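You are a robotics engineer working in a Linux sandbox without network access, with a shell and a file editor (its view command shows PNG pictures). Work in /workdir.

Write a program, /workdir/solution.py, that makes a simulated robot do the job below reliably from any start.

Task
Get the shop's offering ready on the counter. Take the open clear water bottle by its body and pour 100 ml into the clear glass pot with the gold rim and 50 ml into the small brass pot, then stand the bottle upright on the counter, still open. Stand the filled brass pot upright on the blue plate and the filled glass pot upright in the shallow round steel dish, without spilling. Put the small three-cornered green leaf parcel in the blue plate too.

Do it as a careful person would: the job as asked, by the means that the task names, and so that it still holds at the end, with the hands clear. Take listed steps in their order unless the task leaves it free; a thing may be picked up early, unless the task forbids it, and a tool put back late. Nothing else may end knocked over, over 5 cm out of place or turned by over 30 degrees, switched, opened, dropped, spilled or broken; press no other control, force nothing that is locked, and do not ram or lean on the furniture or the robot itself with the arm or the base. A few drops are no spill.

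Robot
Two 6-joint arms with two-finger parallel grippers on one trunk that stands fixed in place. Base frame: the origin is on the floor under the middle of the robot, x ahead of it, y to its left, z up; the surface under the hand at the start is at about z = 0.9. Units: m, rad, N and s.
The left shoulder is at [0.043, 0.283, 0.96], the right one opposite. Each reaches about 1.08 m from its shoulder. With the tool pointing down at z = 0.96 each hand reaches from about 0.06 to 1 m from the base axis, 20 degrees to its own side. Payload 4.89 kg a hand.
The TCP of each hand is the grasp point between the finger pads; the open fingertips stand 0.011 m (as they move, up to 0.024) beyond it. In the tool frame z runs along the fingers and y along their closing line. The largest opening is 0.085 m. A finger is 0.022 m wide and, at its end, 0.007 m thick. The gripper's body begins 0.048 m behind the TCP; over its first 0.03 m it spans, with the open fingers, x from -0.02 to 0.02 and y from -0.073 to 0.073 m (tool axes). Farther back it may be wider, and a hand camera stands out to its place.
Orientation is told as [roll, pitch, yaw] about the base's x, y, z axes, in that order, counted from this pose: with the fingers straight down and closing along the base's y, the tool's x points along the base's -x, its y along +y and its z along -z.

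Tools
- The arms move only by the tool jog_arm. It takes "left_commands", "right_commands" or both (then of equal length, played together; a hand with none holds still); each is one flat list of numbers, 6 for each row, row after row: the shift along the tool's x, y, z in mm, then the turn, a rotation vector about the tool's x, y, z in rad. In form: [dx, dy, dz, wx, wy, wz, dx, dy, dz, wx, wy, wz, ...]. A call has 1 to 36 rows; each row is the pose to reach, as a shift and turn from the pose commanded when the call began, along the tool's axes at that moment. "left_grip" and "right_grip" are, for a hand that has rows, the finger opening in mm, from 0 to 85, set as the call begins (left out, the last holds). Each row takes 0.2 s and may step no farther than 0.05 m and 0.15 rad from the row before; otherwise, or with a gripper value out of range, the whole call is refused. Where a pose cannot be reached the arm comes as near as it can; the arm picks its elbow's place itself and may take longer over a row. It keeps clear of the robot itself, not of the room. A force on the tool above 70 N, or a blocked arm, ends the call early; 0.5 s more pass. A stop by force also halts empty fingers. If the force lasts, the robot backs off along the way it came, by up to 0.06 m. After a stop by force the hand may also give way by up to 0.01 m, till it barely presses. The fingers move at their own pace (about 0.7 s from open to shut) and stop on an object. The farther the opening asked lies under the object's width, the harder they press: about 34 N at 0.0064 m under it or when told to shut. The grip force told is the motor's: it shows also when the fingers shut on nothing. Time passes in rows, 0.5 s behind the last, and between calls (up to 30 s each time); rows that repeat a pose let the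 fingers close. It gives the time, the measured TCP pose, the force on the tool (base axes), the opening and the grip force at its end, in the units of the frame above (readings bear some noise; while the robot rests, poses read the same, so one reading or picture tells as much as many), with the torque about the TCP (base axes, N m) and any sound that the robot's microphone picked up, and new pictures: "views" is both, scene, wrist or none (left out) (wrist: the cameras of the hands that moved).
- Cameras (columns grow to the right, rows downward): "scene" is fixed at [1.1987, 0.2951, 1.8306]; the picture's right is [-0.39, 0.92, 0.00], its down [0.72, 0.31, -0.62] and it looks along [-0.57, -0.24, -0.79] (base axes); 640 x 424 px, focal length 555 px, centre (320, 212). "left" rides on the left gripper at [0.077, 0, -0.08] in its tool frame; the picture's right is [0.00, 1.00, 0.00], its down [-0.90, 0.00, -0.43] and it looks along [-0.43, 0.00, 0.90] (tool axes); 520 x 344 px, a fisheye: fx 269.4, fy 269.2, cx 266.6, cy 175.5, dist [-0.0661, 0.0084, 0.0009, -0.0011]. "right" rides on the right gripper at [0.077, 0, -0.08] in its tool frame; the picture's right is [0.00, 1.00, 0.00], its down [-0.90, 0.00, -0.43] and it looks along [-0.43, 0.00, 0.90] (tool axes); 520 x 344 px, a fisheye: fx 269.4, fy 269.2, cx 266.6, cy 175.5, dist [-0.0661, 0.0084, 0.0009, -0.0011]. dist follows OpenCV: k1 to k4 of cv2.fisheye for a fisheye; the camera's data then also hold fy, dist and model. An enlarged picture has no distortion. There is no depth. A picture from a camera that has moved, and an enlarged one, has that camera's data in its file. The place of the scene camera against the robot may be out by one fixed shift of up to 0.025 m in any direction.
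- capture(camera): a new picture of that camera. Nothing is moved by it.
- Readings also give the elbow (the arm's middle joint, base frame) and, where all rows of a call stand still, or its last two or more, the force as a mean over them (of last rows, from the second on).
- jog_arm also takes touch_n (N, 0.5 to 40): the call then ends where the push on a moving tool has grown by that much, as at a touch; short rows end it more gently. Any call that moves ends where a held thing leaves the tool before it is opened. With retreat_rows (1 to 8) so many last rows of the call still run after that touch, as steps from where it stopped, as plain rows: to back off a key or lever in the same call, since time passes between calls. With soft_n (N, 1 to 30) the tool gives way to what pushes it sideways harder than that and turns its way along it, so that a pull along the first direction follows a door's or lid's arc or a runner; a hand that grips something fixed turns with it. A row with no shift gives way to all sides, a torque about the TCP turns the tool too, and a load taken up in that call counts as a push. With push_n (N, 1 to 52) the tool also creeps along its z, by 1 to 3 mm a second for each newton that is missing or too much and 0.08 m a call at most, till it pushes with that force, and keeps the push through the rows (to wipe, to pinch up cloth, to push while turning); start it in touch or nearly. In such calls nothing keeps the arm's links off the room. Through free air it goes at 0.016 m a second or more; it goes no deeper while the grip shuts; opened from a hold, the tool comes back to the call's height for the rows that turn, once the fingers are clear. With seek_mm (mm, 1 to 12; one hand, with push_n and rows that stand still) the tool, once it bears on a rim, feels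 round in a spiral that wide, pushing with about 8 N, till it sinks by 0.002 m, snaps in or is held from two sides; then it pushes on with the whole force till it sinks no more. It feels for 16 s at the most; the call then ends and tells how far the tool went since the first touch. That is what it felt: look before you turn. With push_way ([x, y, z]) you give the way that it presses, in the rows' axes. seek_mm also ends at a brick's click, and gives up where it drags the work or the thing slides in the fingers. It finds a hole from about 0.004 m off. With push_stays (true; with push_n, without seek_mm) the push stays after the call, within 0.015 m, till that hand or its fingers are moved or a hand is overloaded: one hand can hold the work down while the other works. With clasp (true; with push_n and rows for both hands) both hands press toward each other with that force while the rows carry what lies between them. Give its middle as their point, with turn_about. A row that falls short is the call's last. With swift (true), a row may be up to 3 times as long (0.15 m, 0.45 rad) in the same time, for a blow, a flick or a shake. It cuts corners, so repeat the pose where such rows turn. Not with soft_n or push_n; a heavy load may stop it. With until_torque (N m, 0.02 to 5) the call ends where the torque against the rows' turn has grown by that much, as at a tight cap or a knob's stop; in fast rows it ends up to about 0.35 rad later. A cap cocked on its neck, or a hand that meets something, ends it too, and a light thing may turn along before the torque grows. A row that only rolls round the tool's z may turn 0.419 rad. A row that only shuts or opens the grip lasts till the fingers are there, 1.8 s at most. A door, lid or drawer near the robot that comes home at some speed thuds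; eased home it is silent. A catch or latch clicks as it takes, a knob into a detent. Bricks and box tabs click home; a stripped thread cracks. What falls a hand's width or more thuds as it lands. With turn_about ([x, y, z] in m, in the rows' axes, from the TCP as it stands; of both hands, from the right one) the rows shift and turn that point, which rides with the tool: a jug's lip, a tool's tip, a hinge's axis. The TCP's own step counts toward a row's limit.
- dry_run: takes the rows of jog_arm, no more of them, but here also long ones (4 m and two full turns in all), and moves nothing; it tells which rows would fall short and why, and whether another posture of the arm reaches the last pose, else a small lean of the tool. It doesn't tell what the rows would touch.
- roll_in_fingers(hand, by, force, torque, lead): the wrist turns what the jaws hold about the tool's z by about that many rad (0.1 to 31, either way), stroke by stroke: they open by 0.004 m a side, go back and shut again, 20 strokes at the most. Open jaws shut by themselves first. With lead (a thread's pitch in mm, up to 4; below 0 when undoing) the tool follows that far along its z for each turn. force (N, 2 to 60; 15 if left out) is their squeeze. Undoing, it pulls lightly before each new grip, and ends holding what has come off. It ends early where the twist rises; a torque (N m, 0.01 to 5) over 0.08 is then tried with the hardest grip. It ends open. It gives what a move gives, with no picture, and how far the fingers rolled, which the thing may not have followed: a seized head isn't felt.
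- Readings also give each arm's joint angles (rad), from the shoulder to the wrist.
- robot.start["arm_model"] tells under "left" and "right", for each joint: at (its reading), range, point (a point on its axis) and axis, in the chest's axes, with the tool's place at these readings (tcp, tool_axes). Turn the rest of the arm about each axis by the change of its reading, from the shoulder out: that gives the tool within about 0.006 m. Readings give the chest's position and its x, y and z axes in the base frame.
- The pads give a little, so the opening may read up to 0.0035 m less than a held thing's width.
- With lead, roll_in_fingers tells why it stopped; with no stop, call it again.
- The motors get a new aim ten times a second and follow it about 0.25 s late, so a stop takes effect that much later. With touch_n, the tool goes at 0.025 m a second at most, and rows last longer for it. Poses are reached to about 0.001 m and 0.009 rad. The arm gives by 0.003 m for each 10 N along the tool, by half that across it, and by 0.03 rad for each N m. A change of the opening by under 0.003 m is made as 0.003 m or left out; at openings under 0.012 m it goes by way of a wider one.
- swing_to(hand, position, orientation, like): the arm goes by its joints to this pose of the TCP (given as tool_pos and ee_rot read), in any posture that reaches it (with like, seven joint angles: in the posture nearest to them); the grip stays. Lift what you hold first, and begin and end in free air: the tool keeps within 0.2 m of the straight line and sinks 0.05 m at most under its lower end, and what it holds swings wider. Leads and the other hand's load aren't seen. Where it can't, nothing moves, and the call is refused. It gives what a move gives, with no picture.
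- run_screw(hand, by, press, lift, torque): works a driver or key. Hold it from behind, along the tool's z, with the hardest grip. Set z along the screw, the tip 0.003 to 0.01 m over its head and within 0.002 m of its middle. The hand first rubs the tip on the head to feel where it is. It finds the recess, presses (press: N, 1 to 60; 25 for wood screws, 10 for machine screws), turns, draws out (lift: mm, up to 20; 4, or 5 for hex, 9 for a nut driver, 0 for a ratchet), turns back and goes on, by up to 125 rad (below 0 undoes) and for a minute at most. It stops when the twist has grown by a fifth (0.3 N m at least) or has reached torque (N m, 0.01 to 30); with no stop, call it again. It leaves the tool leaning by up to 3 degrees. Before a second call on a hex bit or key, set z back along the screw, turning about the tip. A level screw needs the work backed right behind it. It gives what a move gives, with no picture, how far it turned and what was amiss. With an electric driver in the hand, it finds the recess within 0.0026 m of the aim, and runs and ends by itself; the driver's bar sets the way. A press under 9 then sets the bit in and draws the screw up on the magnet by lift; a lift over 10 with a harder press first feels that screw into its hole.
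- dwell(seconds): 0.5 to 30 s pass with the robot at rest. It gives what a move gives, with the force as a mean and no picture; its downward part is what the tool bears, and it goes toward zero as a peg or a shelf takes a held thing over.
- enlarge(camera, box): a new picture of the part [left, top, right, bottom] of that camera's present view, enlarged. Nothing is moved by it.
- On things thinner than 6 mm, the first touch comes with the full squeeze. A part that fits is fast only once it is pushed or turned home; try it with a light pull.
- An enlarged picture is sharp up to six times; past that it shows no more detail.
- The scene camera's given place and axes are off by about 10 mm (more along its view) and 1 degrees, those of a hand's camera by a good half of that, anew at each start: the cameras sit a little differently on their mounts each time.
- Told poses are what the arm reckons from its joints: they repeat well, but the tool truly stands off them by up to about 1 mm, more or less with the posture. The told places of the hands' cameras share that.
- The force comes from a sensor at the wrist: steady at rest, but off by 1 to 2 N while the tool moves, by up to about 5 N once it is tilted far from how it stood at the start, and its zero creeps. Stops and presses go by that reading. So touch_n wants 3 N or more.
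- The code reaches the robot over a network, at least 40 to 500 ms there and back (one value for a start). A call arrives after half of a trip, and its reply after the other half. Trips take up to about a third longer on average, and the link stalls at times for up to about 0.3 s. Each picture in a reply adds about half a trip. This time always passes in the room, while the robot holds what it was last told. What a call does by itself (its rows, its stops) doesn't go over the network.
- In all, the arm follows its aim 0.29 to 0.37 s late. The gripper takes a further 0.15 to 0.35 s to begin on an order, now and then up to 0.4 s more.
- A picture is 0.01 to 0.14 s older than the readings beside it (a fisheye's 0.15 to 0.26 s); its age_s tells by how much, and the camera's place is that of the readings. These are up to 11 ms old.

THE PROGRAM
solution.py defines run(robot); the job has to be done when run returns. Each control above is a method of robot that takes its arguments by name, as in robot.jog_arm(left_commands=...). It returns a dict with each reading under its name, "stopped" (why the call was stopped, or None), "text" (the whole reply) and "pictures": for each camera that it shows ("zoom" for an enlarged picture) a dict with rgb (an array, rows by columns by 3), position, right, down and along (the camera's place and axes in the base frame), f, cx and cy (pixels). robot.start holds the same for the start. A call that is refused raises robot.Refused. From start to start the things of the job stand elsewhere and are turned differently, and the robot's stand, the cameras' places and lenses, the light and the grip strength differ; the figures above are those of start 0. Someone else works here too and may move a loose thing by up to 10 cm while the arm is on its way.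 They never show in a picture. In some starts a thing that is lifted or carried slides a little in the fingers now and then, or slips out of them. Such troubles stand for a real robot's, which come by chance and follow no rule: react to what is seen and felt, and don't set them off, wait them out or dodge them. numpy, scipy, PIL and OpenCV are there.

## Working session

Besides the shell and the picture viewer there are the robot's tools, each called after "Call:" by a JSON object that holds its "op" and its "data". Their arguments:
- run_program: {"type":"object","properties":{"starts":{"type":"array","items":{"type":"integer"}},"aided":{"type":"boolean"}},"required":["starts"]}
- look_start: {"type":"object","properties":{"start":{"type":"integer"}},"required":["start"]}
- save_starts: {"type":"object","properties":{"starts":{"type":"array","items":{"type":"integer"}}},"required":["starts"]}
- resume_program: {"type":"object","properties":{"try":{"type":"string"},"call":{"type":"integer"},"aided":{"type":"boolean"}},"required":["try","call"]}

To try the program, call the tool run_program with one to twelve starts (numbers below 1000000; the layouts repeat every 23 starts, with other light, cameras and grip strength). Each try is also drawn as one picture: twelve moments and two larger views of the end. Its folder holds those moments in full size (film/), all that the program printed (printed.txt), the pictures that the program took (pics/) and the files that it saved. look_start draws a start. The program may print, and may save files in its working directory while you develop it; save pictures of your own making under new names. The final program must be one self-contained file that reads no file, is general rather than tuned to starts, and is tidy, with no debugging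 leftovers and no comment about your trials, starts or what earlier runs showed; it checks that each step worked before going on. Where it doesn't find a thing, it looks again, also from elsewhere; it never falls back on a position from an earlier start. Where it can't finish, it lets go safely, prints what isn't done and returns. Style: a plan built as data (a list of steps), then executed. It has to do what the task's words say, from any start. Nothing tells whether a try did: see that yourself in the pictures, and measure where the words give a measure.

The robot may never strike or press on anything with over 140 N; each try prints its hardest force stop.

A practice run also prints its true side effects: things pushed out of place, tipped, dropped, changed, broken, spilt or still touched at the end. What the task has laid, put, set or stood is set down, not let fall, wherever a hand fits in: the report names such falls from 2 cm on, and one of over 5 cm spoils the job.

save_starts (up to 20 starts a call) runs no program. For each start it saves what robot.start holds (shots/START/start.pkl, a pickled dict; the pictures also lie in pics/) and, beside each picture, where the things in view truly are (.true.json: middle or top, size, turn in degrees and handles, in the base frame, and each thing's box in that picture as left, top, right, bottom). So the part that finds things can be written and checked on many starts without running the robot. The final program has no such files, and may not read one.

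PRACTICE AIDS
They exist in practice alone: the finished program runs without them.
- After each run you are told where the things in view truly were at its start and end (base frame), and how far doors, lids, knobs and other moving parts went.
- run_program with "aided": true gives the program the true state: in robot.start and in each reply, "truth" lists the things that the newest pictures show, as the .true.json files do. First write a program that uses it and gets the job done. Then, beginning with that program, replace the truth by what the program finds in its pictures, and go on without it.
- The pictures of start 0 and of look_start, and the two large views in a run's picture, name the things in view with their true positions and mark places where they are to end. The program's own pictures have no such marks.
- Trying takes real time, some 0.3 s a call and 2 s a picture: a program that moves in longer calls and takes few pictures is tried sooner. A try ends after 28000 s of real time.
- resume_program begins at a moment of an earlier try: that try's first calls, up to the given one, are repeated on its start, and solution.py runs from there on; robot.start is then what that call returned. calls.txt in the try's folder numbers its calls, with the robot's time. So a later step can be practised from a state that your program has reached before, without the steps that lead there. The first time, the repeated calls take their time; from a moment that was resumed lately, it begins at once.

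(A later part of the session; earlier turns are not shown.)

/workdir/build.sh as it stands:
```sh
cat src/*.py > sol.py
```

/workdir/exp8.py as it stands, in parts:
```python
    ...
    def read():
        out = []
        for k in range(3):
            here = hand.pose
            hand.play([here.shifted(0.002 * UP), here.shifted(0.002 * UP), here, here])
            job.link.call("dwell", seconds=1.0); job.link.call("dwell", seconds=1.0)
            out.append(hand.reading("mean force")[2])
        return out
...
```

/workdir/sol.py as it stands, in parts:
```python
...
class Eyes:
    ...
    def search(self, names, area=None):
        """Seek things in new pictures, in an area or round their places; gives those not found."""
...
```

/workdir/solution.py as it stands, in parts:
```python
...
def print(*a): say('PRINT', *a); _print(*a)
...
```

```bash
cd /workdir; cat src/c_vision.py
```

```text
# ---------------------------------------------------------------------------------------------
# Pictures
# ---------------------------------------------------------------------------------------------

WORK_AREA = (0.34, 0.90, -0.78, 0.78)       # x and y limits of the search
GRID = 0.002
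Fit = namedtuple("Fit", "pose quality")


class Picture:
    """A picture with its camera; `mounts` holds each camera's correction of its told pose."""

    def __init__(self, camera, data, mounts):
        self.camera, self.data, self.mounts = camera, data, mounts
        self.rgb = np.asarray(data["rgb"], np.float32)
        axes = np.array([data["right"], data["down"], data["along"]], float).T
        self.told = Pose(np.array(data["position"], float), Rotation.from_matrix(axes).as_matrix())
        self.tints = {}

    @property
    def pose(self):
        return self.told @ self.mounts[self.camera]

    def project(self, points):
        """Pixel indices (column, row) of points in the base frame."""
        data = self.data
        local = self.pose.inverse().apply(points)
        if data.get("model") == "fisheye":
            off = np.maximum(length(local[..., :2]), 1e-9)
            angle = np.minimum(np.arctan2(off, local[..., 2]), 1.4)
            scale = angle * np.polyval([*data["dist"][::-1], 1.0], angle ** 2) / off
        else:
            scale = 1 / np.maximum(local[..., 2], 1e-3)
        focal = np.array([data["f"], data.get("fy", data["f"])])
        return local[..., :2] * scale[..., None] * focal + [data["cx"] - 0.5, data["cy"] - 0.5]

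    def shows(self, points, border=2):
        pixels = self.project(points)
        size = np.array(self.rgb.shape[1::-1])
        return np.all((pixels >= border) & (pixels <= size - 1 - border), -1)

    def pixels_per_metre(self, point):
        steps = self.project(point + 1e-3 * np.eye(3)) - self.project(point)
        return np.linalg.norm(steps, 2) * 1e3

    def tint(self, kind):
        """How well each pixel has the colour of a kind, from 0 to 1."""
        if kind.tint not in self.tints:
            hue, saturation, value = cv2.split(cv2.cvtColor(
                cv2.GaussianBlur(self.rgb, (0, 0), 0.6), cv2.COLOR_RGB2HSV))
            wanted, tolerance, least = kind.tint
            off = np.abs((hue - wanted + 180) % 360 - 180)
            self.tints[kind.tint] = (ramp(off, 1.5 * tolerance, 0.75 * tolerance)
                                     * ramp(saturation, 0.5 * least, 1.25 * least)
                                     * ramp(value, 10, 22)).astype(np.float32)
        return self.tints[kind.tint]

    @cached_property
    def slopes(self):
        smooth = cv2.GaussianBlur(self.rgb, (0, 0), 1.0)
        return [cv2.Sobel(smooth, -1, dx, 1 - dx) / 8 for dx in (1, 0)]

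    def edge_share(self, loops, faint):
        """For each loop of points, the share of it along which runs an edge that is not faint."""
        pixels = self.project(loops)
        along = unit(np.roll(pixels, -1, 1) - np.roll(pixels, 1, 1))[..., None]
        right, down = (sample(slope, pixels) for slope in self.slopes)
        across = length(right * along[:, :, 1] - down * along[:, :, 0])
        beside = length(right * along[:, :, 0] + down * along[:, :, 1])
        plain = across ** 2 / (across ** 2 + 9 * beside ** 2 + faint ** 2)
        return np.mean(plain * self.shows(loops), 1)


def sample(image, pixels):
    pixels = pixels.astype(np.float32)
    return cv2.remap(image, pixels[..., 0], pixels[..., 1], cv2.INTER_LINEAR,
                     borderMode=cv2.BORDER_REPLICATE)


def level_grid(area, z):
    xs, ys = np.arange(area[0], area[1], GRID), np.arange(area[2], area[3], GRID)
    return np.stack(np.broadcast_arrays(xs[:, None], ys[None, :], z), -1)


def ring_mean(image, inner, outer, order=0):
    """Mean over a ring round each grid cell; order 2 keeps the radial part of a direction field."""
    reach = int(outer / GRID) + 1
    x, y = np.mgrid[-reach:reach + 1, -reach:reach + 1] * GRID
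    ring = (np.hypot(x, y) >= inner) & (np.hypot(x, y) <= outer)
    kernel = ring * np.exp(-1j * order * np.arctan2(y, x)) / ring.sum()
    mean = cv2.filter2D(np.real(image).astype(np.float32), -1, kernel.real)
    if order:
        mean -= cv2.filter2D(np.imag(image).astype(np.float32), -1, kernel.imag)
    return mean


def likeness(picture, name, grid):
    """How much each cell of a level grid looks like the middle of a thing's mark."""
    kind = KINDS[name]
    radius = kind.mark[0]
    pixels, shown = picture.project(grid), picture.shows(grid)
    blur = 0.4 * GRID * picture.pixels_per_metre(grid.mean((0, 1)))

    def flat(image):
        return sample(cv2.GaussianBlur(image, (0, 0), blur), pixels)

    if kind.tint is None:
        slope_x, slope_y = np.gradient(np.log(flat(picture.rgb.mean(2)) + 20))
        slope = (slope_x + 1j * slope_y) * shown
        edges = slope ** 2 / (np.abs(slope) ** 2 + 0.04 ** 2)
        plate = flat(picture.tint(KINDS["plate"]))
        return (ring_mean(edges, radius - 0.008, radius + 0.002, 2)
                - ring_mean(plate, radius, radius + 0.02))
    tint = flat(picture.tint(kind)) * shown
    if kind.band:
        half = max(kind.band, 0.002)
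        return (ring_mean(tint, radius - half, radius + half) - ring_mean(tint, 0, 0.55 * radius)
                - ring_mean(tint, radius + 2.5 * half, radius + 5 * half))
    inner = 0.65 * radius if name == "plate" else 0.0
    outer = 1.15 * radius if name == "plate" else kind.radius + 0.004
    return ring_mean(tint, inner, 0.95 * radius) - ring_mean(tint, outer, outer + 0.015)


def candidates(pictures, name, area, foot_z=COUNTER_Z, slack=0.0, count=3):
    """Likely places of a thing, best first; the pictures may disagree by `slack`."""
    kind = KINDS[name]
    grid = level_grid(np.add(area, (kind.radius + 0.02) * np.array([-1, 1, -1, 1])),
                      foot_z + kind.mark[1])
    scores = [np.maximum(likeness(picture, name, grid), 0) for picture in pictures]
    spread = 2 * int(slack / GRID) + 1
    total = np.mean([maximum_filter(score, spread) + 0.2 * score for score in scores], 0)
    total *= np.all((grid[..., :2] >= area[::2]) & (grid[..., :2] <= area[1::2]), -1)
    places = []
    while len(places) < count and total.max() > 0.04:
        best = grid.reshape(-1, 3)[total.argmax()]
        places.append(best - kind.middle)
        total[length(grid - best) < kind.mark[0] + 2 * slack] = 0
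    return places


def common_shift(picture, places, reach):
    """The level shift, up to `reach`, by which a picture shows all the things off their places."""
    shifts = level_grid((reach + KINDS["plate"].radius + 0.03) * np.array([-1, 1, -1, 1]), 0.0)
    scores = [likeness(picture, name, shifts + place.apply(KINDS[name].middle))
              for name, place in places.items()]
    total = gaussian_filter(maximum_filter(np.maximum(scores, 0), (1, 9, 9)).sum(0), 3.0)
    return shifts.reshape(-1, 3)[np.argmax(total * (length(shifts) < reach))]


def outline(picture, kind, pose):
    """Points of a thing's outline, in its own frame, and their outward normals in the picture."""
    if kind.band:
        middle = circle(*kind.mark, 60)
        sight = middle - pose.inverse().apply(picture.pose.p)
        radial = unit(middle * [1, 1, 0])
        across = unit(np.cross(np.cross(UP, radial), sight))
        across *= np.sign(np.sum(across * radial, -1))[:, None]
        outward = np.concatenate([across, -across])
        points = np.concatenate([middle, middle]) + kind.band * outward
        ahead = picture.project(pose.apply(points + 1e-4 * outward))
        return points, unit(ahead - picture.project(pose.apply(points)))
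    pixels = picture.project(pose.apply(kind.hull))
    corners = cv2.convexHull(pixels.astype(np.float32), returnPoints=False).ravel()
    points, normals = [], []
    for a, b in zip(corners, np.roll(corners, -1)):
        start, side = kind.hull[a], kind.hull[b] - kind.hull[a]
        along = unit(pixels[b] - pixels[a])
        if kind.round:
            shares = [0.5] if length(side) < 0.2 * kind.radius else []
        else:
            shares = np.arange(0.003, length(side) - 0.002, 0.003) / length(side)
        points += [start + share * side for share in shares]
        normals += [[along[1], -along[0]]] * len(shares)
    return np.reshape(points, (-1, 3)), np.reshape(normals, (-1, 2))


def edge_offsets(picture, kind, pixels, normals, reach):
    """Along each normal: how far off the thing's edge is (pixels), and how plain it is (0 to 1)."""
    steps = np.arange(-np.ceil(reach) - 4, np.ceil(reach) + 4.1, 0.5)
    lines = pixels[:, None] + steps[None, :, None] * normals[:, None]
    colours = sample(cv2.GaussianBlur(picture.rgb, (0, 0), 0.7), lines)
    contrast = length(gaussian_filter1d(colours, 2, axis=1, order=1))
    if kind.tint is None:
        plain = ramp(contrast, 0, 8)
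    else:
        plain = -7.5 * gaussian_filter1d(sample(picture.tint(kind), lines), 3, axis=1, order=1)
    rows = np.arange(len(pixels))
    best = np.argmax(plain * ramp(np.abs(steps), 2.5 * reach, 0) * (np.abs(steps) <= reach), 1)
    weights = contrast ** 4 * (np.abs(steps - steps[best, None]) <= 2) + 1e-9
    return weights @ steps / weights.sum(1), np.clip(plain[rows, best], 0, 1)


def fit_outline(picture, kind, guess, reaches=(8, 4, 2, 1, 1)):
    """Move a thing until its outline lies on the picture's edges; reaches are in millimetres."""
    pose, quality = guess, 0.0
    scale = picture.pixels_per_metre(guess.apply(kind.middle))
    ray = unit(guess.apply(kind.middle) - picture.pose.p)
    aside = unit(np.cross(ray, picture.pose.R @ Y))
    ways = np.array([aside, np.cross(ray, aside), ray])
    free = np.array([True, True, kind.range_error < 0.1, not kind.round])

    def moved(change):
        full = np.zeros(4)
        full[free] = change
        return Pose(pose.p + full[:3] @ ways, turn(20 * full[3] * UP) @ pose.R)

    for reach in reaches:
        points, normals = outline(picture, kind, pose)
        shown = picture.shows(pose.apply(points))
        if shown.sum() < 12:
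            return Fit(pose, 0.0)
        points, normals = points[shown], normals[shown]
        pixels = picture.project(pose.apply(points))
        offsets, plain = edge_offsets(picture, kind, pixels, normals, max(reach * scale / 1e3, 2.5))
        edges = pixels + offsets[:, None] * normals

        def misses(change):
            return np.sum((picture.project(moved(change).apply(points)) - edges) * normals, -1)

        change = least_squares(lambda c: np.r_[misses(c) * plain, c * 30], np.zeros(free.sum()),
                               loss="cauchy", f_scale=max(0.15 * reach * scale / 1e3, 0.7),
                               x_scale=1e-3, max_nfev=15).x
        close = np.abs(misses(change)) < max(0.0007 * scale, 1.2)
        quality = np.sum(close & (plain > 0.3)) / len(shown)
        pose = moved(change)
    return Fit(pose, quality)


def fit_creases(picture, kind, guess, reach):
    """Shift a thing on its level until its circular edges lie on the picture's."""
    loops = [circle(*crease, 48) for crease in kind.creases]
    for steps in (np.arange(-reach, reach, 0.0012), np.arange(-4, 5) * 0.0003):
        places = guess.p + np.array(list(product(steps, steps, [0.0])))
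        shares = np.mean([picture.edge_share(places[:, None] + loop, 3.0) for loop in loops], 0)
        guess = standing(places[shares.argmax()])
    return Fit(guess, shares.max())


def overlap(picture, kind, pose):
    """How well a solid thing covers its colour in the picture, from 0 to 1."""
    tint = picture.tint(kind)
    corners = cv2.convexHull(picture.project(pose.apply(kind.hull)).astype(np.int32))
    mask = cv2.fillConvexPoly(np.zeros_like(tint), corners, 1.0)
    return np.sum(mask * tint) / (np.sum(np.maximum(mask, tint)) + 1)


def fit_parcel(picture, place):
    """Fit the parcel, either face up. On a slope its outline fits badly, and its colour counts."""
    kind, fits = KINDS["parcel"], []
    for side in (kind, replace(kind, hull=PARCEL * [-1, 1, 1])):
        guesses = [standing(place, yaw) @ standing(-side.hull[:3].mean(0))
                   for yaw in np.arange(24) * np.pi / 12]
        for guess in sorted(guesses, key=lambda guess: -overlap(picture, side, guess))[:3]:
            pose, quality = fit_outline(picture, side, guess)
            cover = overlap(picture, side, pose)
            fits.append((quality + 2 * cover, Fit(pose, max(quality, cover - 0.1))))
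    return max(fits, key=lambda fit: fit[0])[1]


def detect(picture, name, near, reach):
    """The best fit of a thing within `reach` of a place in an enlarged picture."""
    kind = KINDS[name]
    if kind.creases:
        return fit_creases(picture, kind, standing(near), reach + 0.012)
    area = (near[0] - reach, near[0] + reach, near[1] - reach, near[1] + reach)
    places = candidates([picture], name, area, near[2], count=2) + [near]
    if name == "parcel":
        return fit_parcel(picture, places[0])
    return max((fit_outline(picture, kind, standing(place)) for place in places),
               key=lambda fit: fit.quality)


def match_ring(picture, guesses):
    """The middle of the bottle's ring and how plain it is, from guesses at the bottle's pose."""
    kind = KINDS["bottle"]
    scale = picture.pixels_per_metre(guesses[0].apply(kind.middle))
    fine, coarse = (cv2.GaussianBlur(picture.tint(kind), (0, 0), blur * scale)
                    for blur in (0.001, 0.004))

    def best(rings):
        scores = sample(fine - coarse, picture.project(rings)).mean(1)
        return rings[scores.argmax()], scores.max()

    ring, _ = best(np.array([guess.apply(circle(*kind.mark, 32)) for guess in guesses]))
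    steps = np.arange(-16, 17) * 0.00025
    shifts = np.array(list(product(steps, steps, [0.0]))) @ picture.pose.R.T
    ring, quality = best(ring + shifts[:, None])
    return ring.mean(0), quality
```

```bash
cd /workdir; cat src/f_eyes.py
```

```text
# ---------------------------------------------------------------------------------------------
# Looking
# ---------------------------------------------------------------------------------------------

CAMERAS = ("scene", "left", "right")
MOUNT_ERRORS = np.repeat([[0.014, 0.012], [0.006, 0.007], [0.006, 0.007]], 3, 1)    # m, rad
BEARING_ERROR = 0.0006
SCENE_ERROR = 0.15      # how far off the scene camera may show things before it is calibrated
NUDGE = 0.13            # how far round about a thing is sought that has left its place
GLIMPSE = 0.38          # the quality of fit that is enough for a thing at its known place

# A thing's mark as one camera saw it: `point` is in the camera's frame, `place` in the base frame.
Sighting = namedtuple("Sighting", "camera told point range_error quality place")
# The millilitres in the bottle, and by which angle its body is swung about the ring.
Water = namedtuple("Water", "volume swing")


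class Target(namedtuple("Target", "points steepness")):
    """Points to be seen, by a camera that looks down on them with a sine of `steepness` or more."""

    def share(self, view, spheres):
        """The share of the points that a camera shows past the spheres."""
        eye = view.pose.p
        spheres = spheres[length(spheres[:, :3] - eye) > spheres[:, 3]]
        rays, centres = self.points - eye, spheres[:, :3] - eye
        along = np.clip(rays @ centres.T / length(rays)[:, None] ** 2, 0, 1)
        clear = np.all(length(along[..., None] * rays[:, None] - centres) > spheres[:, 3], 1)
        steep = -unit(rays.mean(0))[2] > self.steepness
        return steep * np.mean(clear & view.shows(self.points, border=6))


def mark_target(name, place):
    return Target(place.apply(circle(*KINDS[name].mark, 16)), 0.1 if name == "bottle" else 0.4)


def neck_target(bottle):
    """The ring of the held bottle, which tells as much from any side."""
    return Target(mark_target("bottle", bottle).points, -1.0)


def shore_target(bottle, volume):
    return Target(bottle.apply(circle(BORE[0], upright_level(volume), 16)), 0.1)


@dataclass
class Landmark:
    """The mark of a thing for as long as it stays in one place."""
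    point: np.ndarray
    sightings: list = field(default_factory=list)


def miss_function(sightings):
    """A function of mounts and points: how far these miss the sightings, in standard errors."""
    cameras = [CAMERAS.index(sighting.camera) for sighting in sightings]
    eyes = np.array([sighting.told.p for sighting in sightings])
    axes = np.array([sighting.told.R for sighting in sightings])
    seen = np.array([sighting.point for sighting in sightings])
    errors = np.array([sighting.range_error for sighting in sightings]) * length(seen)
    rays = unit(seen)

    def misses(mounts, points):
        turns = Rotation.from_rotvec(mounts[:, 3:]).as_matrix()[cameras]
        local = np.einsum("nij,ni->nj", axes, points - eyes) - mounts[cameras, :3]
        off = np.einsum("nij,ni->nj", turns, local) - seen
        beyond = np.sum(off * rays, -1)
        return np.c_[(off - beyond[:, None] * rays) / BEARING_ERROR, beyond / errors]

    return misses


def slid(hold, angle, slide):
    """The bottle's pose in the tool after it has turned between the pads and slid along itself."""
    return Pose(np.zeros(3), turn(angle * Y)) @ hold @ standing(slide * UP)


def swung(hold, angle):
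    """The bottle's pose in the tool with its body swung about the ring."""
    return hold @ Pose(RING, turn(angle * Y)) @ standing(-RING)


class Eyes:
    """Finds the things, keeps their places, and calibrates the cameras by them."""

    def __init__(self, link, hands):
        self.link, self.hands = link, hands
        self.corrections = np.zeros((3, 6))
        self.mounts = {camera: standing(np.zeros(3)) for camera in CAMERAS}
        pictures = link.readings["pictures"]
        self.first = {camera: Picture(camera, pictures[camera], self.mounts) for camera in CAMERAS}
        self.rides = {side: hands[side].pose.inverse() @ self.first[side].told for side in hands}
        self.cameras = list(hands)  # those that are trusted
        self.tolerance = 0.03       # a thing seen farther than this from its place has moved
        self.landmarks = []
        self.current = {}           # the landmark of each thing that stands where it was seen
        self.places = {}            # the pose of each thing that is not held

    def view(self, camera, tool=None):
        """A camera as it stands now, or at another pose of its hand; the pixels are old."""
        view = copy(self.first[camera])
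        if camera in self.hands:
            view.told = (tool or self.hands[camera].pose) @ self.rides[camera]
        return view

    def capture(self, camera):
        reply = self.link.call("capture", camera=camera)
        return Picture(camera, reply["pictures"][camera], self.mounts)

    def enlarge(self, camera, centre, radius):
        view = self.view(camera)
        half = max(radius * view.pixels_per_metre(centre), 36)
        half *= np.array([1.5 if camera == "scene" else 1.0, 1.0])
        middle = view.project(centre)
        box = np.r_[np.maximum(middle - half, 0), np.minimum(middle + half, view.rgb.shape[1::-1])]
        reply = self.link.call("enlarge", camera=camera, box=[int(side) for side in box])
        return Picture(camera, reply["pictures"]["zoom"], self.mounts)

    def blockers(self, on_bottle=False, but=None):
        """Spheres over what may hide a thing; the bottle does not hide itself."""
        spheres = [hand.spheres(loaded=not on_bottle)
                   for hand in self.hands.values() if hand is not but]
        if "bottle" in self.places and not on_bottle:
            spheres.append(thing_spheres("bottle", self.places["bottle"]))
        return np.concatenate(spheres)

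    def cameras_for(self, target, on_bottle=False, least=0.25):
        """The cameras that have a target in view, the best one first."""
        spheres = self.blockers(on_bottle)
        views = {camera: self.view(camera) for camera in self.cameras}
        shares = {camera: target.share(view, spheres) for camera, view in views.items()}
        return sorted((camera for camera in shares if shares[camera] >= least), key=lambda camera:
                      length(views[camera].pose.p - target.points[0]) / shares[camera] ** 4)

    def sight(self, camera, name, spot):
        """Look closely for a thing at a spot; gives a sighting or None."""
        kind = KINDS[name]
        reach = 0.012 + self.tolerance
        picture = self.enlarge(camera, spot + kind.middle, kind.radius + reach + 0.005)
        fit = detect(picture, name, spot, reach)
        eye, mark = picture.pose.p, fit.pose.apply(kind.middle)
        point = eye + (mark - eye) * (spot[2] + kind.mark[1] - eye[2]) / (mark - eye)[2]
        place = Pose(point - kind.middle, fit.pose.R)
        slack = 2 * self.tolerance + 4 * kind.range_error * length(point - eye)
        if fit.quality < GLIMPSE or length(mark - point) > slack or length(place.p - spot) > 0.06:
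            return None
        seen = picture.pose.inverse().apply(mark)
        return Sighting(camera, picture.told, seen, kind.range_error, fit.quality, place)

    def look(self, name, elsewhere=None, most=2):
        """Look for a thing with up to `most` cameras; tells whether it was seen.

        At its known place, a glimpse of a part of it will do.
        """
        spot = self.places[name].p if elsewhere is None else elsewhere
        plain, glimpsed = [], False
        for camera in self.cameras_for(mark_target(name, standing(spot)), name == "bottle"):
            sighting = self.sight(camera, name, spot) if len(plain) < most else None
            if sighting and sighting.quality >= KINDS[name].least_quality:
                plain.append(sighting)
            elif sighting and elsewhere is None:
                glimpsed |= length(sighting.place.p - spot) < 0.008
        if plain:
            self.record(name, sorted(plain, key=lambda sighting: -sighting.quality))
        return bool(plain) or glimpsed

    def search(self, names, area=None):
        """Seek things in new pictures, in an area or round their places; gives those not found."""
        pictures = [self.capture(camera) for camera in CAMERAS]
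        missing = []
        for name in names:
            x, y, z = self.places[name].p if name in self.places else (0, 0, COUNTER_Z)
            within = area or (x - NUDGE, x + NUDGE, y - NUDGE, y + NUDGE)
            places = candidates(pictures, name, within, z, slack=self.tolerance / 3, count=4)
            places = [place for place in places if self.vacant(name, place)]
            if not any(self.look(name, place, most=3) for place in places):
                missing.append(name)
        return missing

    def vacant(self, name, place):
        """Whether a place is not taken by another thing that could pass for this one."""
        double = {"dish": "plate", "glass pot": "brass pot", "brass pot": "glass pot"}.get(name)
        return double not in self.places or length(self.places[double].p - place) > 0.04

    def record(self, name, sightings):
        landmark = self.current.get(name)
        staying = []
        if landmark:
            misses = miss_function(sightings)(self.corrections, landmark.point)
            staying = [sighting for sighting, miss in zip(sightings, misses)
                       if length(miss[:3]) * BEARING_ERROR < self.tolerance]
        if not staying:
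            landmark = self.current[name] = Landmark(sightings[0].place.apply(KINDS[name].middle))
            self.landmarks.append(landmark)
        sightings = staying or sightings
        landmark.sightings += [new for new in sightings if all(
            length(new.told.p - old.told.p) > 0.01 for old in landmark.sightings)]
        self.places[name] = sightings[0].place
        self.calibrate()

    def align_scene(self):
        """Calibrate the scene camera by what the hands' cameras have found; tells if it is done."""
        if "scene" not in self.cameras and self.places:
            shift = common_shift(self.capture("scene"), self.places, SCENE_ERROR)
            sightings = {name: self.sight("scene", name, place.p + shift)
                         for name, place in self.places.items()}
            plain = [name for name, sighting in sightings.items()
                     if sighting and sighting.quality >= KINDS[name].least_quality]
            if len(plain) >= 4:
                for name in plain:
                    self.current[name].sightings.append(sightings[name])
                self.calibrate(rounds=60)
                self.cameras.append("scene")
        return "scene" in self.cameras

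    def calibrate(self, rounds=12):
        """Fit the cameras' mounts and the landmarks' places to all the sightings."""
        owners = [i for i, landmark in enumerate(self.landmarks) for _ in landmark.sightings]
        misses = miss_function([s for landmark in self.landmarks for s in landmark.sightings])
        points = np.array([landmark.point for landmark in self.landmarks])

        def unpack(values):
            return values[:18].reshape(3, 6), np.c_[values[18:].reshape(-1, 2), points[:, 2]]

        def residuals(values):
            corrections, marks = unpack(values)
            return np.r_[misses(corrections, marks[owners]).ravel(),
                         (corrections / MOUNT_ERRORS).ravel()]

        start = np.r_[self.corrections.ravel(), points[:, :2].ravel()]
        self.corrections, points = unpack(least_squares(
            residuals, start, loss="soft_l1", f_scale=1.5, x_scale=1e-3, max_nfev=rounds).x)
        for camera, correction in zip(CAMERAS, self.corrections):
            self.mounts[camera] = Pose(correction[:3], turn(correction[3:]))
        for landmark, point in zip(self.landmarks, points):
            landmark.point = point
        for name, landmark in self.current.items():
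            self.places[name] = Pose(landmark.point - KINDS[name].middle, self.places[name].R)

    def forget(self, name, place=None):
        """A thing has been picked up, or let go at about `place`."""
        self.current.pop(name, None)
        self.places.pop(name, None)
        if place:
            self.places[name] = place

    def sight_ring(self, camera, hand):
        """Find the ring on the neck of the held bottle, which may have turned or slid."""
        tool = hand.pose
        picture = self.enlarge(camera, hand.load.apply(RING - 0.01 * UP), 0.065)
        guesses = [tool @ slid(hand.hold, angle, slide) for angle, slide
                   in product(np.arange(-0.27, 0.27, 0.009), np.arange(-0.04, 0.017, 0.002))]
        centre, quality = match_ring(picture, guesses)
        seen = picture.pose.inverse().apply(centre)
        return Sighting(camera, picture.told, seen, 1.0, quality, None) if quality > 0.22 else None

    def check_hold(self, hand):
        """Measure anew how the bottle sits in the fingers; gives the error of its height."""
        tool = hand.pose
        cameras = self.cameras_for(neck_target(hand.load), on_bottle=True)
        sightings = list(filter(None, (self.sight_ring(camera, hand) for camera in cameras)))
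        if not sightings:
            raise Trouble("the neck of the held bottle is not to be seen")
        misses = miss_function(sightings)

        def residuals(values):
            point = (tool @ slid(hand.hold, *values)).apply(RING)
            return np.r_[misses(self.corrections, point).ravel(), values / [0.05, 0.008]]

        fit = least_squares(residuals, np.zeros(2), x_scale=[0.01, 0.001])
        hand.hold = slid(hand.hold, *fit.x)
        return np.sqrt(np.linalg.inv(fit.jac.T @ fit.jac)[1, 1])

    def sight_shore(self, camera, bottle, levels, reach):
        picture = self.enlarge(camera, bottle.apply(levels.mean() * UP), 0.07)
        centre, quality = match_shore(picture, bottle, levels, reach)
        seen = picture.pose.inverse().apply(centre)
        return Sighting(camera, picture.told, seen, 1.0, quality, None)

    def water(self, bottle, expected, doubt, play=0.001):
        """What the water level tells of the upright bottle, or None if it is not seen.

        The level is measured from the ring; the body may be off by about `play` along its own x.
        """
        levels = np.arange(upright_level(expected - doubt), upright_level(expected + doubt), 0.0002)
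        sightings = [self.sight_shore(camera, bottle, levels, 0.005 + 2 * play)
                     for camera in self.cameras_for(shore_target(bottle, expected), on_bottle=True)]

        def residuals(middle, misses):
            return np.r_[misses(self.corrections, bottle.apply(middle)).ravel(),
                         middle[:2] / [play, BEARING_ERROR]]

        # A plain shoreline counts by itself, a faint one only if another camera sees the same.
        for least_quality, least_count in ((0.3, 2), (0.44, 1)):
            seen = [sighting for sighting in sightings if sighting.quality > least_quality]
            if len(seen) >= least_count:
                fit = least_squares(residuals, levels.mean() * UP, args=[miss_function(seen)])
                if length(fit.fun) < 8:
                    depth = length(RING - fit.x)
                    return Water(upright_volume(RING[2] - depth), -fit.x[0] / depth)
        return None
```

```bash
cd /workdir; cat src/g_planner.py
```

```text
# ---------------------------------------------------------------------------------------------
# Planning
# ---------------------------------------------------------------------------------------------

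BOTTLE_DIP = np.radians(22)
BOTTLE_HOLD = Pose(GRIPS["bottle"].height * UP - 0.004 * X, tool_axes(0.0, BOTTLE_DIP)).inverse()
BOTTLE_APPROACH = 0.085
HOVER = 0.055
BEARINGS = np.arange(24) * np.pi / 12
LIFTS = (0.0, 0.03, 0.07, 0.12, 0.2, 0.3, 0.4)
# Corners of a way: at which share of it, and how far aside. A load has more, so as to stay low.
DETOURS = [(0.5, swing) for swing in (0.0, 0.1, -0.1, 0.2, -0.2)]
LOW_DETOURS = list(product((0.0, 0.25, 0.5, 0.75, 1.0), (0.04, 0.08, 0.13, -0.04, -0.08, -0.13)))
NO_WAY = 1e3            # what costs more than this cannot be done
NO_LOAD = (None, None)


def rest_pose(side):
    return Pose(np.array([0.40, 0.42 * SIDES[side], 1.30]), TOOL_DOWN)


def top_hold(name, yaw):
    """The pose of a thing in a hand that took it from above, turned by `yaw` against it."""
    return Pose(GRIPS[name].height * UP, tool_axes(yaw)).inverse()


def sampled(poses):
    """Poses along the straight ways from one pose to the next."""
    samples = [poses[0]]
    for start, goal in zip(poses, poses[1:]):
        distance, angle = start.gap(goal)
        count = int(max(distance / 0.02, angle / 0.1)) + 1
        samples += start.toward(goal, np.arange(1, count + 1) / count)
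    return samples


def segment_gap(point, start, end):
    share = np.clip((point - start) @ (end - start) / (length(end - start) ** 2 + 1e-9), 0, 1)
    return length(start + share * (end - start) - point)


class Stance(namedtuple("Stance", "bearing roll rise")):
    """A way to pour: where to, with which turn of the bottle in itself, and how much higher."""

    def bottle(self, rim, tilt):
        """The bottle's pose at a tilt. It stays low while its lip comes over the rim."""
        axes = turn(self.bearing * UP) @ turn(tilt * Y)
        leaning = min(tilt / 1.1, 1)
        over_foot = GRIPS["bottle"].carry + MOUTH_Z * np.cos(tilt) + 0.021 * np.sin(tilt)
        over_finger = (0.013 + (MOUTH_Z - GRIPS["bottle"].height - 0.018) * np.cos(tilt)
                       + (0.074 * abs(np.sin(self.roll)) - LIP[0]) * np.sin(tilt))
        drop = max(0.017, COUNTER_Z + max(over_foot, over_finger) - rim[2]) + self.rise * leaning
        short = 0.06 * np.sqrt(min(drop, 0.045)) + 0.12 * (1 - np.sin(np.pi / 2 * leaning))
        lip = rim - short * heading(self.bearing) + drop * UP
        return Pose(lip - axes @ LIP, axes @ turn(self.roll * UP))


class Planner:
    """Chooses poses and ways that keep the arms and their loads clear of everything."""

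    def __init__(self, hands, eyes):
        self.hands, self.eyes, self.places = hands, eyes, eyes.places
        self.near_edge = WORK_AREA[0]   # before this, the counter may end
        self.far_edge = WORK_AREA[1]    # beyond this, the counter may bear unknown things
        self.outline = None             # of what is surely the counter
        self.whim = 0.0                 # added at random to the costs, to get other plans
        self.random = np.random.default_rng(2)

    def other(self, hand):
        return next(other for other in self.hands.values() if other is not hand)

    def room(self, hand, poses, opening=None, load=None, ignore=(), avoid=None):
        """At each pose, the least gap to anything (below 0 if out of reach), and the strain."""
        joints, spheres = hand.model(poses, opening, load)
        margins = np.minimum(joints - JOINT_LOW, JOINT_HIGH - joints)
        x, y, z, radii = np.moveaxis(spheres, -1, 0)
        gaps = [np.hypot(x - MAST[0], y - MAST[1]) - 0.07 - radii,
                2 * (z - radii - COUNTER_Z)[:, PAD_SPHERES:ARM_SPHERES] + 0.005]
        for name, place in self.places.items():
            if name not in ignore:
                kind = KINDS[name]
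                gaps.append(outside(np.hypot(x - place.p[0], y - place.p[1]) - kind.radius,
                                    z - place.p[2] - kind.height) - radii)
        if avoid is not None:
            gaps.append(sphere_gaps(spheres, avoid)[:, None] - 0.02)
        gap = np.min([part.min(1) for part in gaps], 0)
        unknown = (outside(self.far_edge - x, z - COUNTER_Z - 0.11) - radii).min(1)
        strain = 2 * ramp(unknown, 0.02, -0.04) + np.sum(ramp(margins, 0.3, 0.0) ** 2, 1)
        if spheres.shape[1] > ARM_SPHERES:
            strain += ramp(x[:, 0], self.near_edge, self.near_edge - 0.1)
        excess = np.nan_to_num(-margins.min(1), nan=10.0)
        return np.where(excess < 0, gap, np.fmin(gap, -0.1 * excess)), np.nan_to_num(strain)

    def costs(self, hand, options, **situation):
        """The cost of each option, which is a list of poses; all lists are equally long."""
        gap, strain = self.room(hand, [pose for poses in options for pose in poses], **situation)
        gap, strain = gap.reshape(len(options), -1).min(1), strain.reshape(len(options), -1).max(1)
        return (3 * ramp(gap, 0.035, 0.0) ** 2 + strain + 2 * NO_WAY * (gap < 0.002)
                + self.whim * self.random.random(len(options)))

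    def route(self, hand, goal, ignore=()):
        """The corners of the best way to a pose, or None."""
        start = hand.pose
        situation = dict(ignore=ignore, avoid=self.other(hand).spheres())
        needed = np.clip(self.room(hand, [start, goal], **situation)[0].min() - 0.002, -0.04, 0.006)
        aside = unit(np.cross(UP, goal.p - start.p))
        turns = start.toward(goal, [0.5, 0.0, 1.0])
        if start.gap(goal)[1] > 1.5:
            turns.append(standing(np.zeros(3), np.pi) @ turns[0])
        shapes = [*product(LIFTS, DETOURS), *product([0.0], LOW_DETOURS if hand.held else [])]
        lift_cost, gap_cost = (30.0, 1.5) if hand.held else (1.0, 3.0)
        ways = []
        for (lift, (share, swing)), (rank, turned) in product(shapes, enumerate(turns)):
            z = (max if hand.held else min)(start.p[2], goal.p[2]) + lift
            detour = Pose(start.p + share * (goal.p - start.p) + swing * aside, turned.R)
            corners = [start, detour, goal] if swing or rank else [start, goal]
            ways.append((lift_cost * lift + 2 * abs(swing) + 0.05 * rank + 0.1 * abs(share - 0.5),
                         [corner.at_height(max(z, corner.p[2])) for corner in corners] + [goal]))
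        best, least, refusals = None, NO_WAY, 0
        for cost, corners in sorted(ways, key=lambda way: way[0]):
            if cost >= least or refusals > 8:
                break
            gap, strain = self.room(hand, sampled([start] + corners), **situation)
            cost += (gap_cost * ramp(gap.min(), 0.035, 0.0) ** 2 + strain.max()
                     + np.sum(ramp(gap, 0.0, -0.01)))
            if cost < least and gap.min() >= needed:
                if hand.can_follow(corners):
                    best, least = corners, cost
                else:
                    refusals += 1
        return best

    def lookout(self, hand, sights, avoid, best_dip, flank):
        """Poses, best first, from which a hand's camera sees each target past its spheres.

        The view should not be square to `flank`: shifts along it could not be told from heights.
        """
        points = np.concatenate([target.points for target, _ in sights])
        centre = (points.min(0) + points.max(0)) / 2
        scene = unit(self.eyes.view("scene").pose.p - centre)
        poses, costs = [], []
        for bearing, dip, distance in product(BEARINGS, (0.4, 0.6, 0.9, 1.2), (0.36, 0.48, 0.6)):
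            ray = np.cos(dip) * heading(bearing) - np.sin(dip) * UP
            axes = tool_axes(bearing, dip + 0.25)
            pose = Pose(centre - distance * ray - axes @ self.eyes.rides[hand.side].p, axes)
            poses.append(pose)
            costs.append(2 * distance + 1.5 * abs(dip - best_dip) + abs(ray @ scene)
                         + 0.5 * length(pose.p - hand.pose.p) + 4 * ramp(pose.p[2], 1.12, 1.0)
                         + 2 * ramp(abs(heading(bearing) @ flank), 0.5, 0.1))
        costs = costs + self.costs(hand, [[pose] for pose in poses], avoid=avoid)
        for i in np.flatnonzero(costs < NO_WAY):
            view, own = self.eyes.view(hand.side, poses[i]), hand.spheres([poses[i]])
            costs[i] += sum(8 * (1 - target.share(view, np.r_[spheres, own]))
                            for target, spheres in sights)
        return [poses[i] for i in np.argsort(costs)[:4] if costs[i] < NO_WAY]

    def bottle_grasp(self, hand):
        """Cost and bearing of the best way to take the bottle."""
        grasps = [standing(self.places["bottle"].p, bearing) @ BOTTLE_HOLD.inverse()
                  for bearing in BEARINGS]
        options = [[grasp.shifted(-share * BOTTLE_APPROACH * heading(bearing))
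                    for share in (0, 0.5, 1)] for grasp, bearing in zip(grasps, BEARINGS)]
        costs = self.costs(hand, options, opening=OPEN, ignore=["bottle"])
        costs += self.awkward(hand, grasps)
        return costs.min(), BEARINGS[costs.argmin()]

    def awkward(self, hand, poses):
        """A small cost for pointing the tool elsewhere than away from the shoulder."""
        shoulder = RIGHT_BASE * [1, -SIDES[hand.side], 1]
        angles = [azimuth(pose.R @ [-1, 0, 1]) - azimuth(pose.p - shoulder) for pose in poses]
        return 0.3 * wrapped(np.array(angles)) ** 2 + length([pose.p - shoulder for pose in poses])

    def stance(self, hand, hold, pot, volume, amount):
        """Cost and stance of the best way to pour.

        Best is the bottle lying on one finger, where its weight cannot turn it between the pads.
        """
        rim, grip = self.places[pot].apply(KINDS[pot].height * UP), hold.inverse()
        first, last = brim_tilt(volume), brim_tilt(volume - amount - 90)
        rolls = np.radians([90, -90, 82, -82, 70, -70])
        stances = [Stance(*values) for values in product(BEARINGS, rolls, (0.0, 0.008, 0.018))]
        options = [[stance.bottle(rim, tilt) @ grip for tilt in (0, 0.5, 1.0, first - 0.08, last)]
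                   for stance in stances]
        costs = self.costs(hand, options, opening=np.mean(GRIPS["bottle"].widths),
                           load=("bottle", hold), ignore=["bottle", pot])
        costs += [15 * np.cos(stance.roll) + 80 * stance.rise for stance in stances]
        costs += self.awkward(hand, [poses[0] for poses in options])
        if hand.held:
            costs += [0.2 * hand.pose.gap(poses[0])[1] for poses in options]
        return costs.min(), stances[costs.argmin()]

    def mark_counter(self):
        """Take the part of the counter that the things span for free of other things."""
        feet = np.concatenate([place.apply(circle(KINDS[name].radius / 2, 0, 12))
                               for name, place in self.places.items() if name != "parcel"])
        self.outline = cv2.convexHull(feet[:, :2].astype(np.float32))
        self.near_edge = min(place.p[0] for place in self.places.values())
        self.far_edge = max(place.p[0] for place in self.places.values()) + 0.04

    def bottle_spot(self, hand):
        """Cost and pose of the best place to stand the bottle, out of the way of later steps."""
        ways, arms = [], []
        for name, vessel in VESSELS.items():
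            carrier, hold = self.carrier(name)[1]
            ways.append((self.places[name].p, self.places[vessel].p))
            arms.append(carrier.spheres([self.places[name] @ hold.inverse()], loaded=False))
        spots = [spot for spot in level_grid(WORK_AREA, COUNTER_Z)[::12, ::12].reshape(-1, 3)
                 if cv2.pointPolygonTest(self.outline, tuple(spot[:2]), True) > 0.02]
        spots.append(hand.origin.p)
        yaw = azimuth(hand.load.R @ X)
        poses = [standing(spot, yaw + change) for spot in spots for change in (0, 0.5, -0.5, 1, -1)]
        grasps = [pose @ hand.hold.inverse() for pose in poses]
        costs = self.costs(hand, [[grasp] for grasp in grasps], opening=OPEN)
        costs += self.costs(hand, [[grasp.shifted(-BOTTLE_APPROACH * pose.R @ X)] for grasp, pose
                                   in zip(grasps, poses)], opening=OPEN, load=NO_LOAD)
        costs += [sum(8 * ramp(segment_gap(pose.p, *way), 0.24, 0.08) ** 2 for way in ways)
                  + 2 * length(grasp.p - hand.pose.p) for grasp, pose in zip(grasps, poses)]
        bottles = np.array([thing_spheres("bottle", pose) for pose in poses])
        costs += 8 * ramp(sphere_gaps(bottles, np.concatenate(arms)), 0.07, 0.0) ** 2
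        costs += self.awkward(hand, grasps)
        return costs.min(), poses[costs.argmin()]

    def seats(self, name, vessel):
        """The poses that a thing may take in the plate or the dish, each with a cost."""
        centre = self.places[vessel].at_height(FLOOR_Z).p
        if vessel == "dish":
            offsets = [np.zeros(3)]
        elif name == "parcel":
            offsets = [off * heading(way) for off in (0.03, 0.04, 0.05) for way in BEARINGS]
        else:
            offsets = 0.036 * heading(BEARINGS[::2])
        seats = [standing(centre + offset, yaw) for offset in offsets for yaw in BEARINGS]
        if name != "parcel":
            return seats, np.zeros(len(seats))
        spans = [length(seat.apply(KINDS[name].hull[:3]) - centre).max() for seat in seats]
        return seats, 3 * ramp(np.array(spans), 0.06, 0.1)

    def seat(self, hand, name, hold, ignore=()):
        """Cost and pose of the best place for a thing that is held from above."""
        seats, costs = self.seats(name, VESSELS[name])
        tools = [seat @ hold.inverse() for seat in seats]
        costs += self.costs(hand, [[tool, tool.shifted(HOVER * UP)] for tool in tools],
                            opening=GRIPS[name].opening, load=(name, hold),
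                            ignore=[name, VESSELS[name], *ignore])
        costs += self.awkward(hand, tools)
        parcel = hand.load if hand.held == "parcel" else self.places["parcel"]
        costs += [(8 if name == "parcel" else -8) * length(seat.p - parcel.p) for seat in seats]
        return costs.min(), seats[costs.argmin()]

    def gate(self, hand, vessel, axes):
        """The free place nearest to a vessel, about on the load's way; None if it is there."""
        centre, start = self.places[vessel].p, hand.origin.at_height(COUNTER_Z).p
        least = KINDS[vessel].radius + KINDS[hand.held].radius + 0.012
        options = product(np.arange(least, length(start - centre) - 0.03, 0.01),
                          np.arange(-3, 4) * 0.2)
        for distance, angle in sorted(options, key=lambda pair: pair[0] + 0.08 * abs(pair[1])):
            gate = Pose(centre + distance * heading(azimuth(start - centre) + angle), axes)
            if angle and not self.near_edge < gate.p[0] < self.far_edge - 0.04:
                continue
            tool = gate @ hand.hold.inverse()
            if self.room(hand, [tool], opening=GRIPS[hand.held].opening)[0][0] > 0.005:
                return gate
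        return None

    def top_grasp(self, hand, name, ignore=()):
        """Cost and hold of the best way to take a thing from above."""
        holds = [top_hold(name, yaw) for yaw in ((0, np.pi) if name == "parcel" else BEARINGS)]
        grasps = [self.places[name] @ hold.inverse() for hold in holds]
        beneath = [vessel for vessel in ("plate", "dish") if self.lies_in(name, vessel)]
        costs = self.costs(hand, [[grasp, grasp.shifted(HOVER * UP)] for grasp in grasps],
                           opening=GRIPS[name].opening, load=NO_LOAD,
                           ignore=[name, *beneath, *ignore])
        costs += self.awkward(hand, grasps)
        return costs.min(), holds[costs.argmin()]

    def carrier(self, name, ignore=()):
        """Cost, and hand and hold, of the best way to bring a thing to its vessel."""
        options = []
        for hand in self.hands.values():
            cost, hold = self.top_grasp(hand, name, ignore)
            options.append((cost + self.seat(hand, name, hold, ignore)[0], (hand, hold)))
        return min(options, key=lambda option: option[0])

    def straddles(self, hand):
        """Whether a hand is down at a thing, which may stand between its fingers."""
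        return hand.pose.p[2] < COUNTER_Z + 0.14 and any(
            length((place.p - hand.pose.p)[:2]) < KINDS[name].radius + 0.04
            for name, place in self.places.items())

    def lies_in(self, name, vessel, within=None):
        gap = length((self.places[name].p - self.places[vessel].p)[:2])
        return gap < (within or KINDS[vessel].radius)
```

```bash
cd /workdir; sh build.sh; python3 - <<'E'
import ast,re,collections
src=open('sol.py').read()
t=ast.parse(src)
words=collections.Counter(re.findall(r'[A-Za-z_][A-Za-z_0-9]*',re.sub(r'#.*','',src)))
defs=[]
for n in ast.walk(t):
    if isinstance(n,(ast.FunctionDef,ast.ClassDef)): defs.append(n.name)
    elif isinstance(n,ast.Name) and isinstance(n.ctx,ast.Store): defs.append(n.id)
    elif isinstance(n,ast.Attribute) and isinstance(n.ctx,ast.Store): defs.append(n.attr)
    elif isinstance(n,ast.alias): defs.append(n.asname or n.name)
    elif isinstance(n,ast.arg): defs.append(n.arg)
print([d for d in set(defs) if words[d]<2])
# unused locals / args per function
for f in ast.walk(t):
    if isinstance(f,ast.FunctionDef):
        st={n.id for n in ast.walk(f) if isinstance(n,ast.Name) and isinstance(n.ctx,ast.Store)}|{a.arg for a in f.args.args}
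        ld={n.id for n in ast.walk(f) if isinstance(n,ast.Name) and isinstance(n.ctx,ast.Load)}
        u=st-ld-{'_','self'}
        if u: print(f.name,u)
print(max(len(l) for l in src.splitlines()), len(src.splitlines()))
print([l for l in src.splitlines() if re.search(r'\b(trial|truth|debug|open\(|pickle|earlier run|start 0|practice)\b',l)])
E
cp sol.py solution.py; python3 -c "import solution"; md5sum solution.py
```

```text
['__matmul__']
100 1864
[]
e470c61061456df0ca89ba38b2074538  solution.py
```

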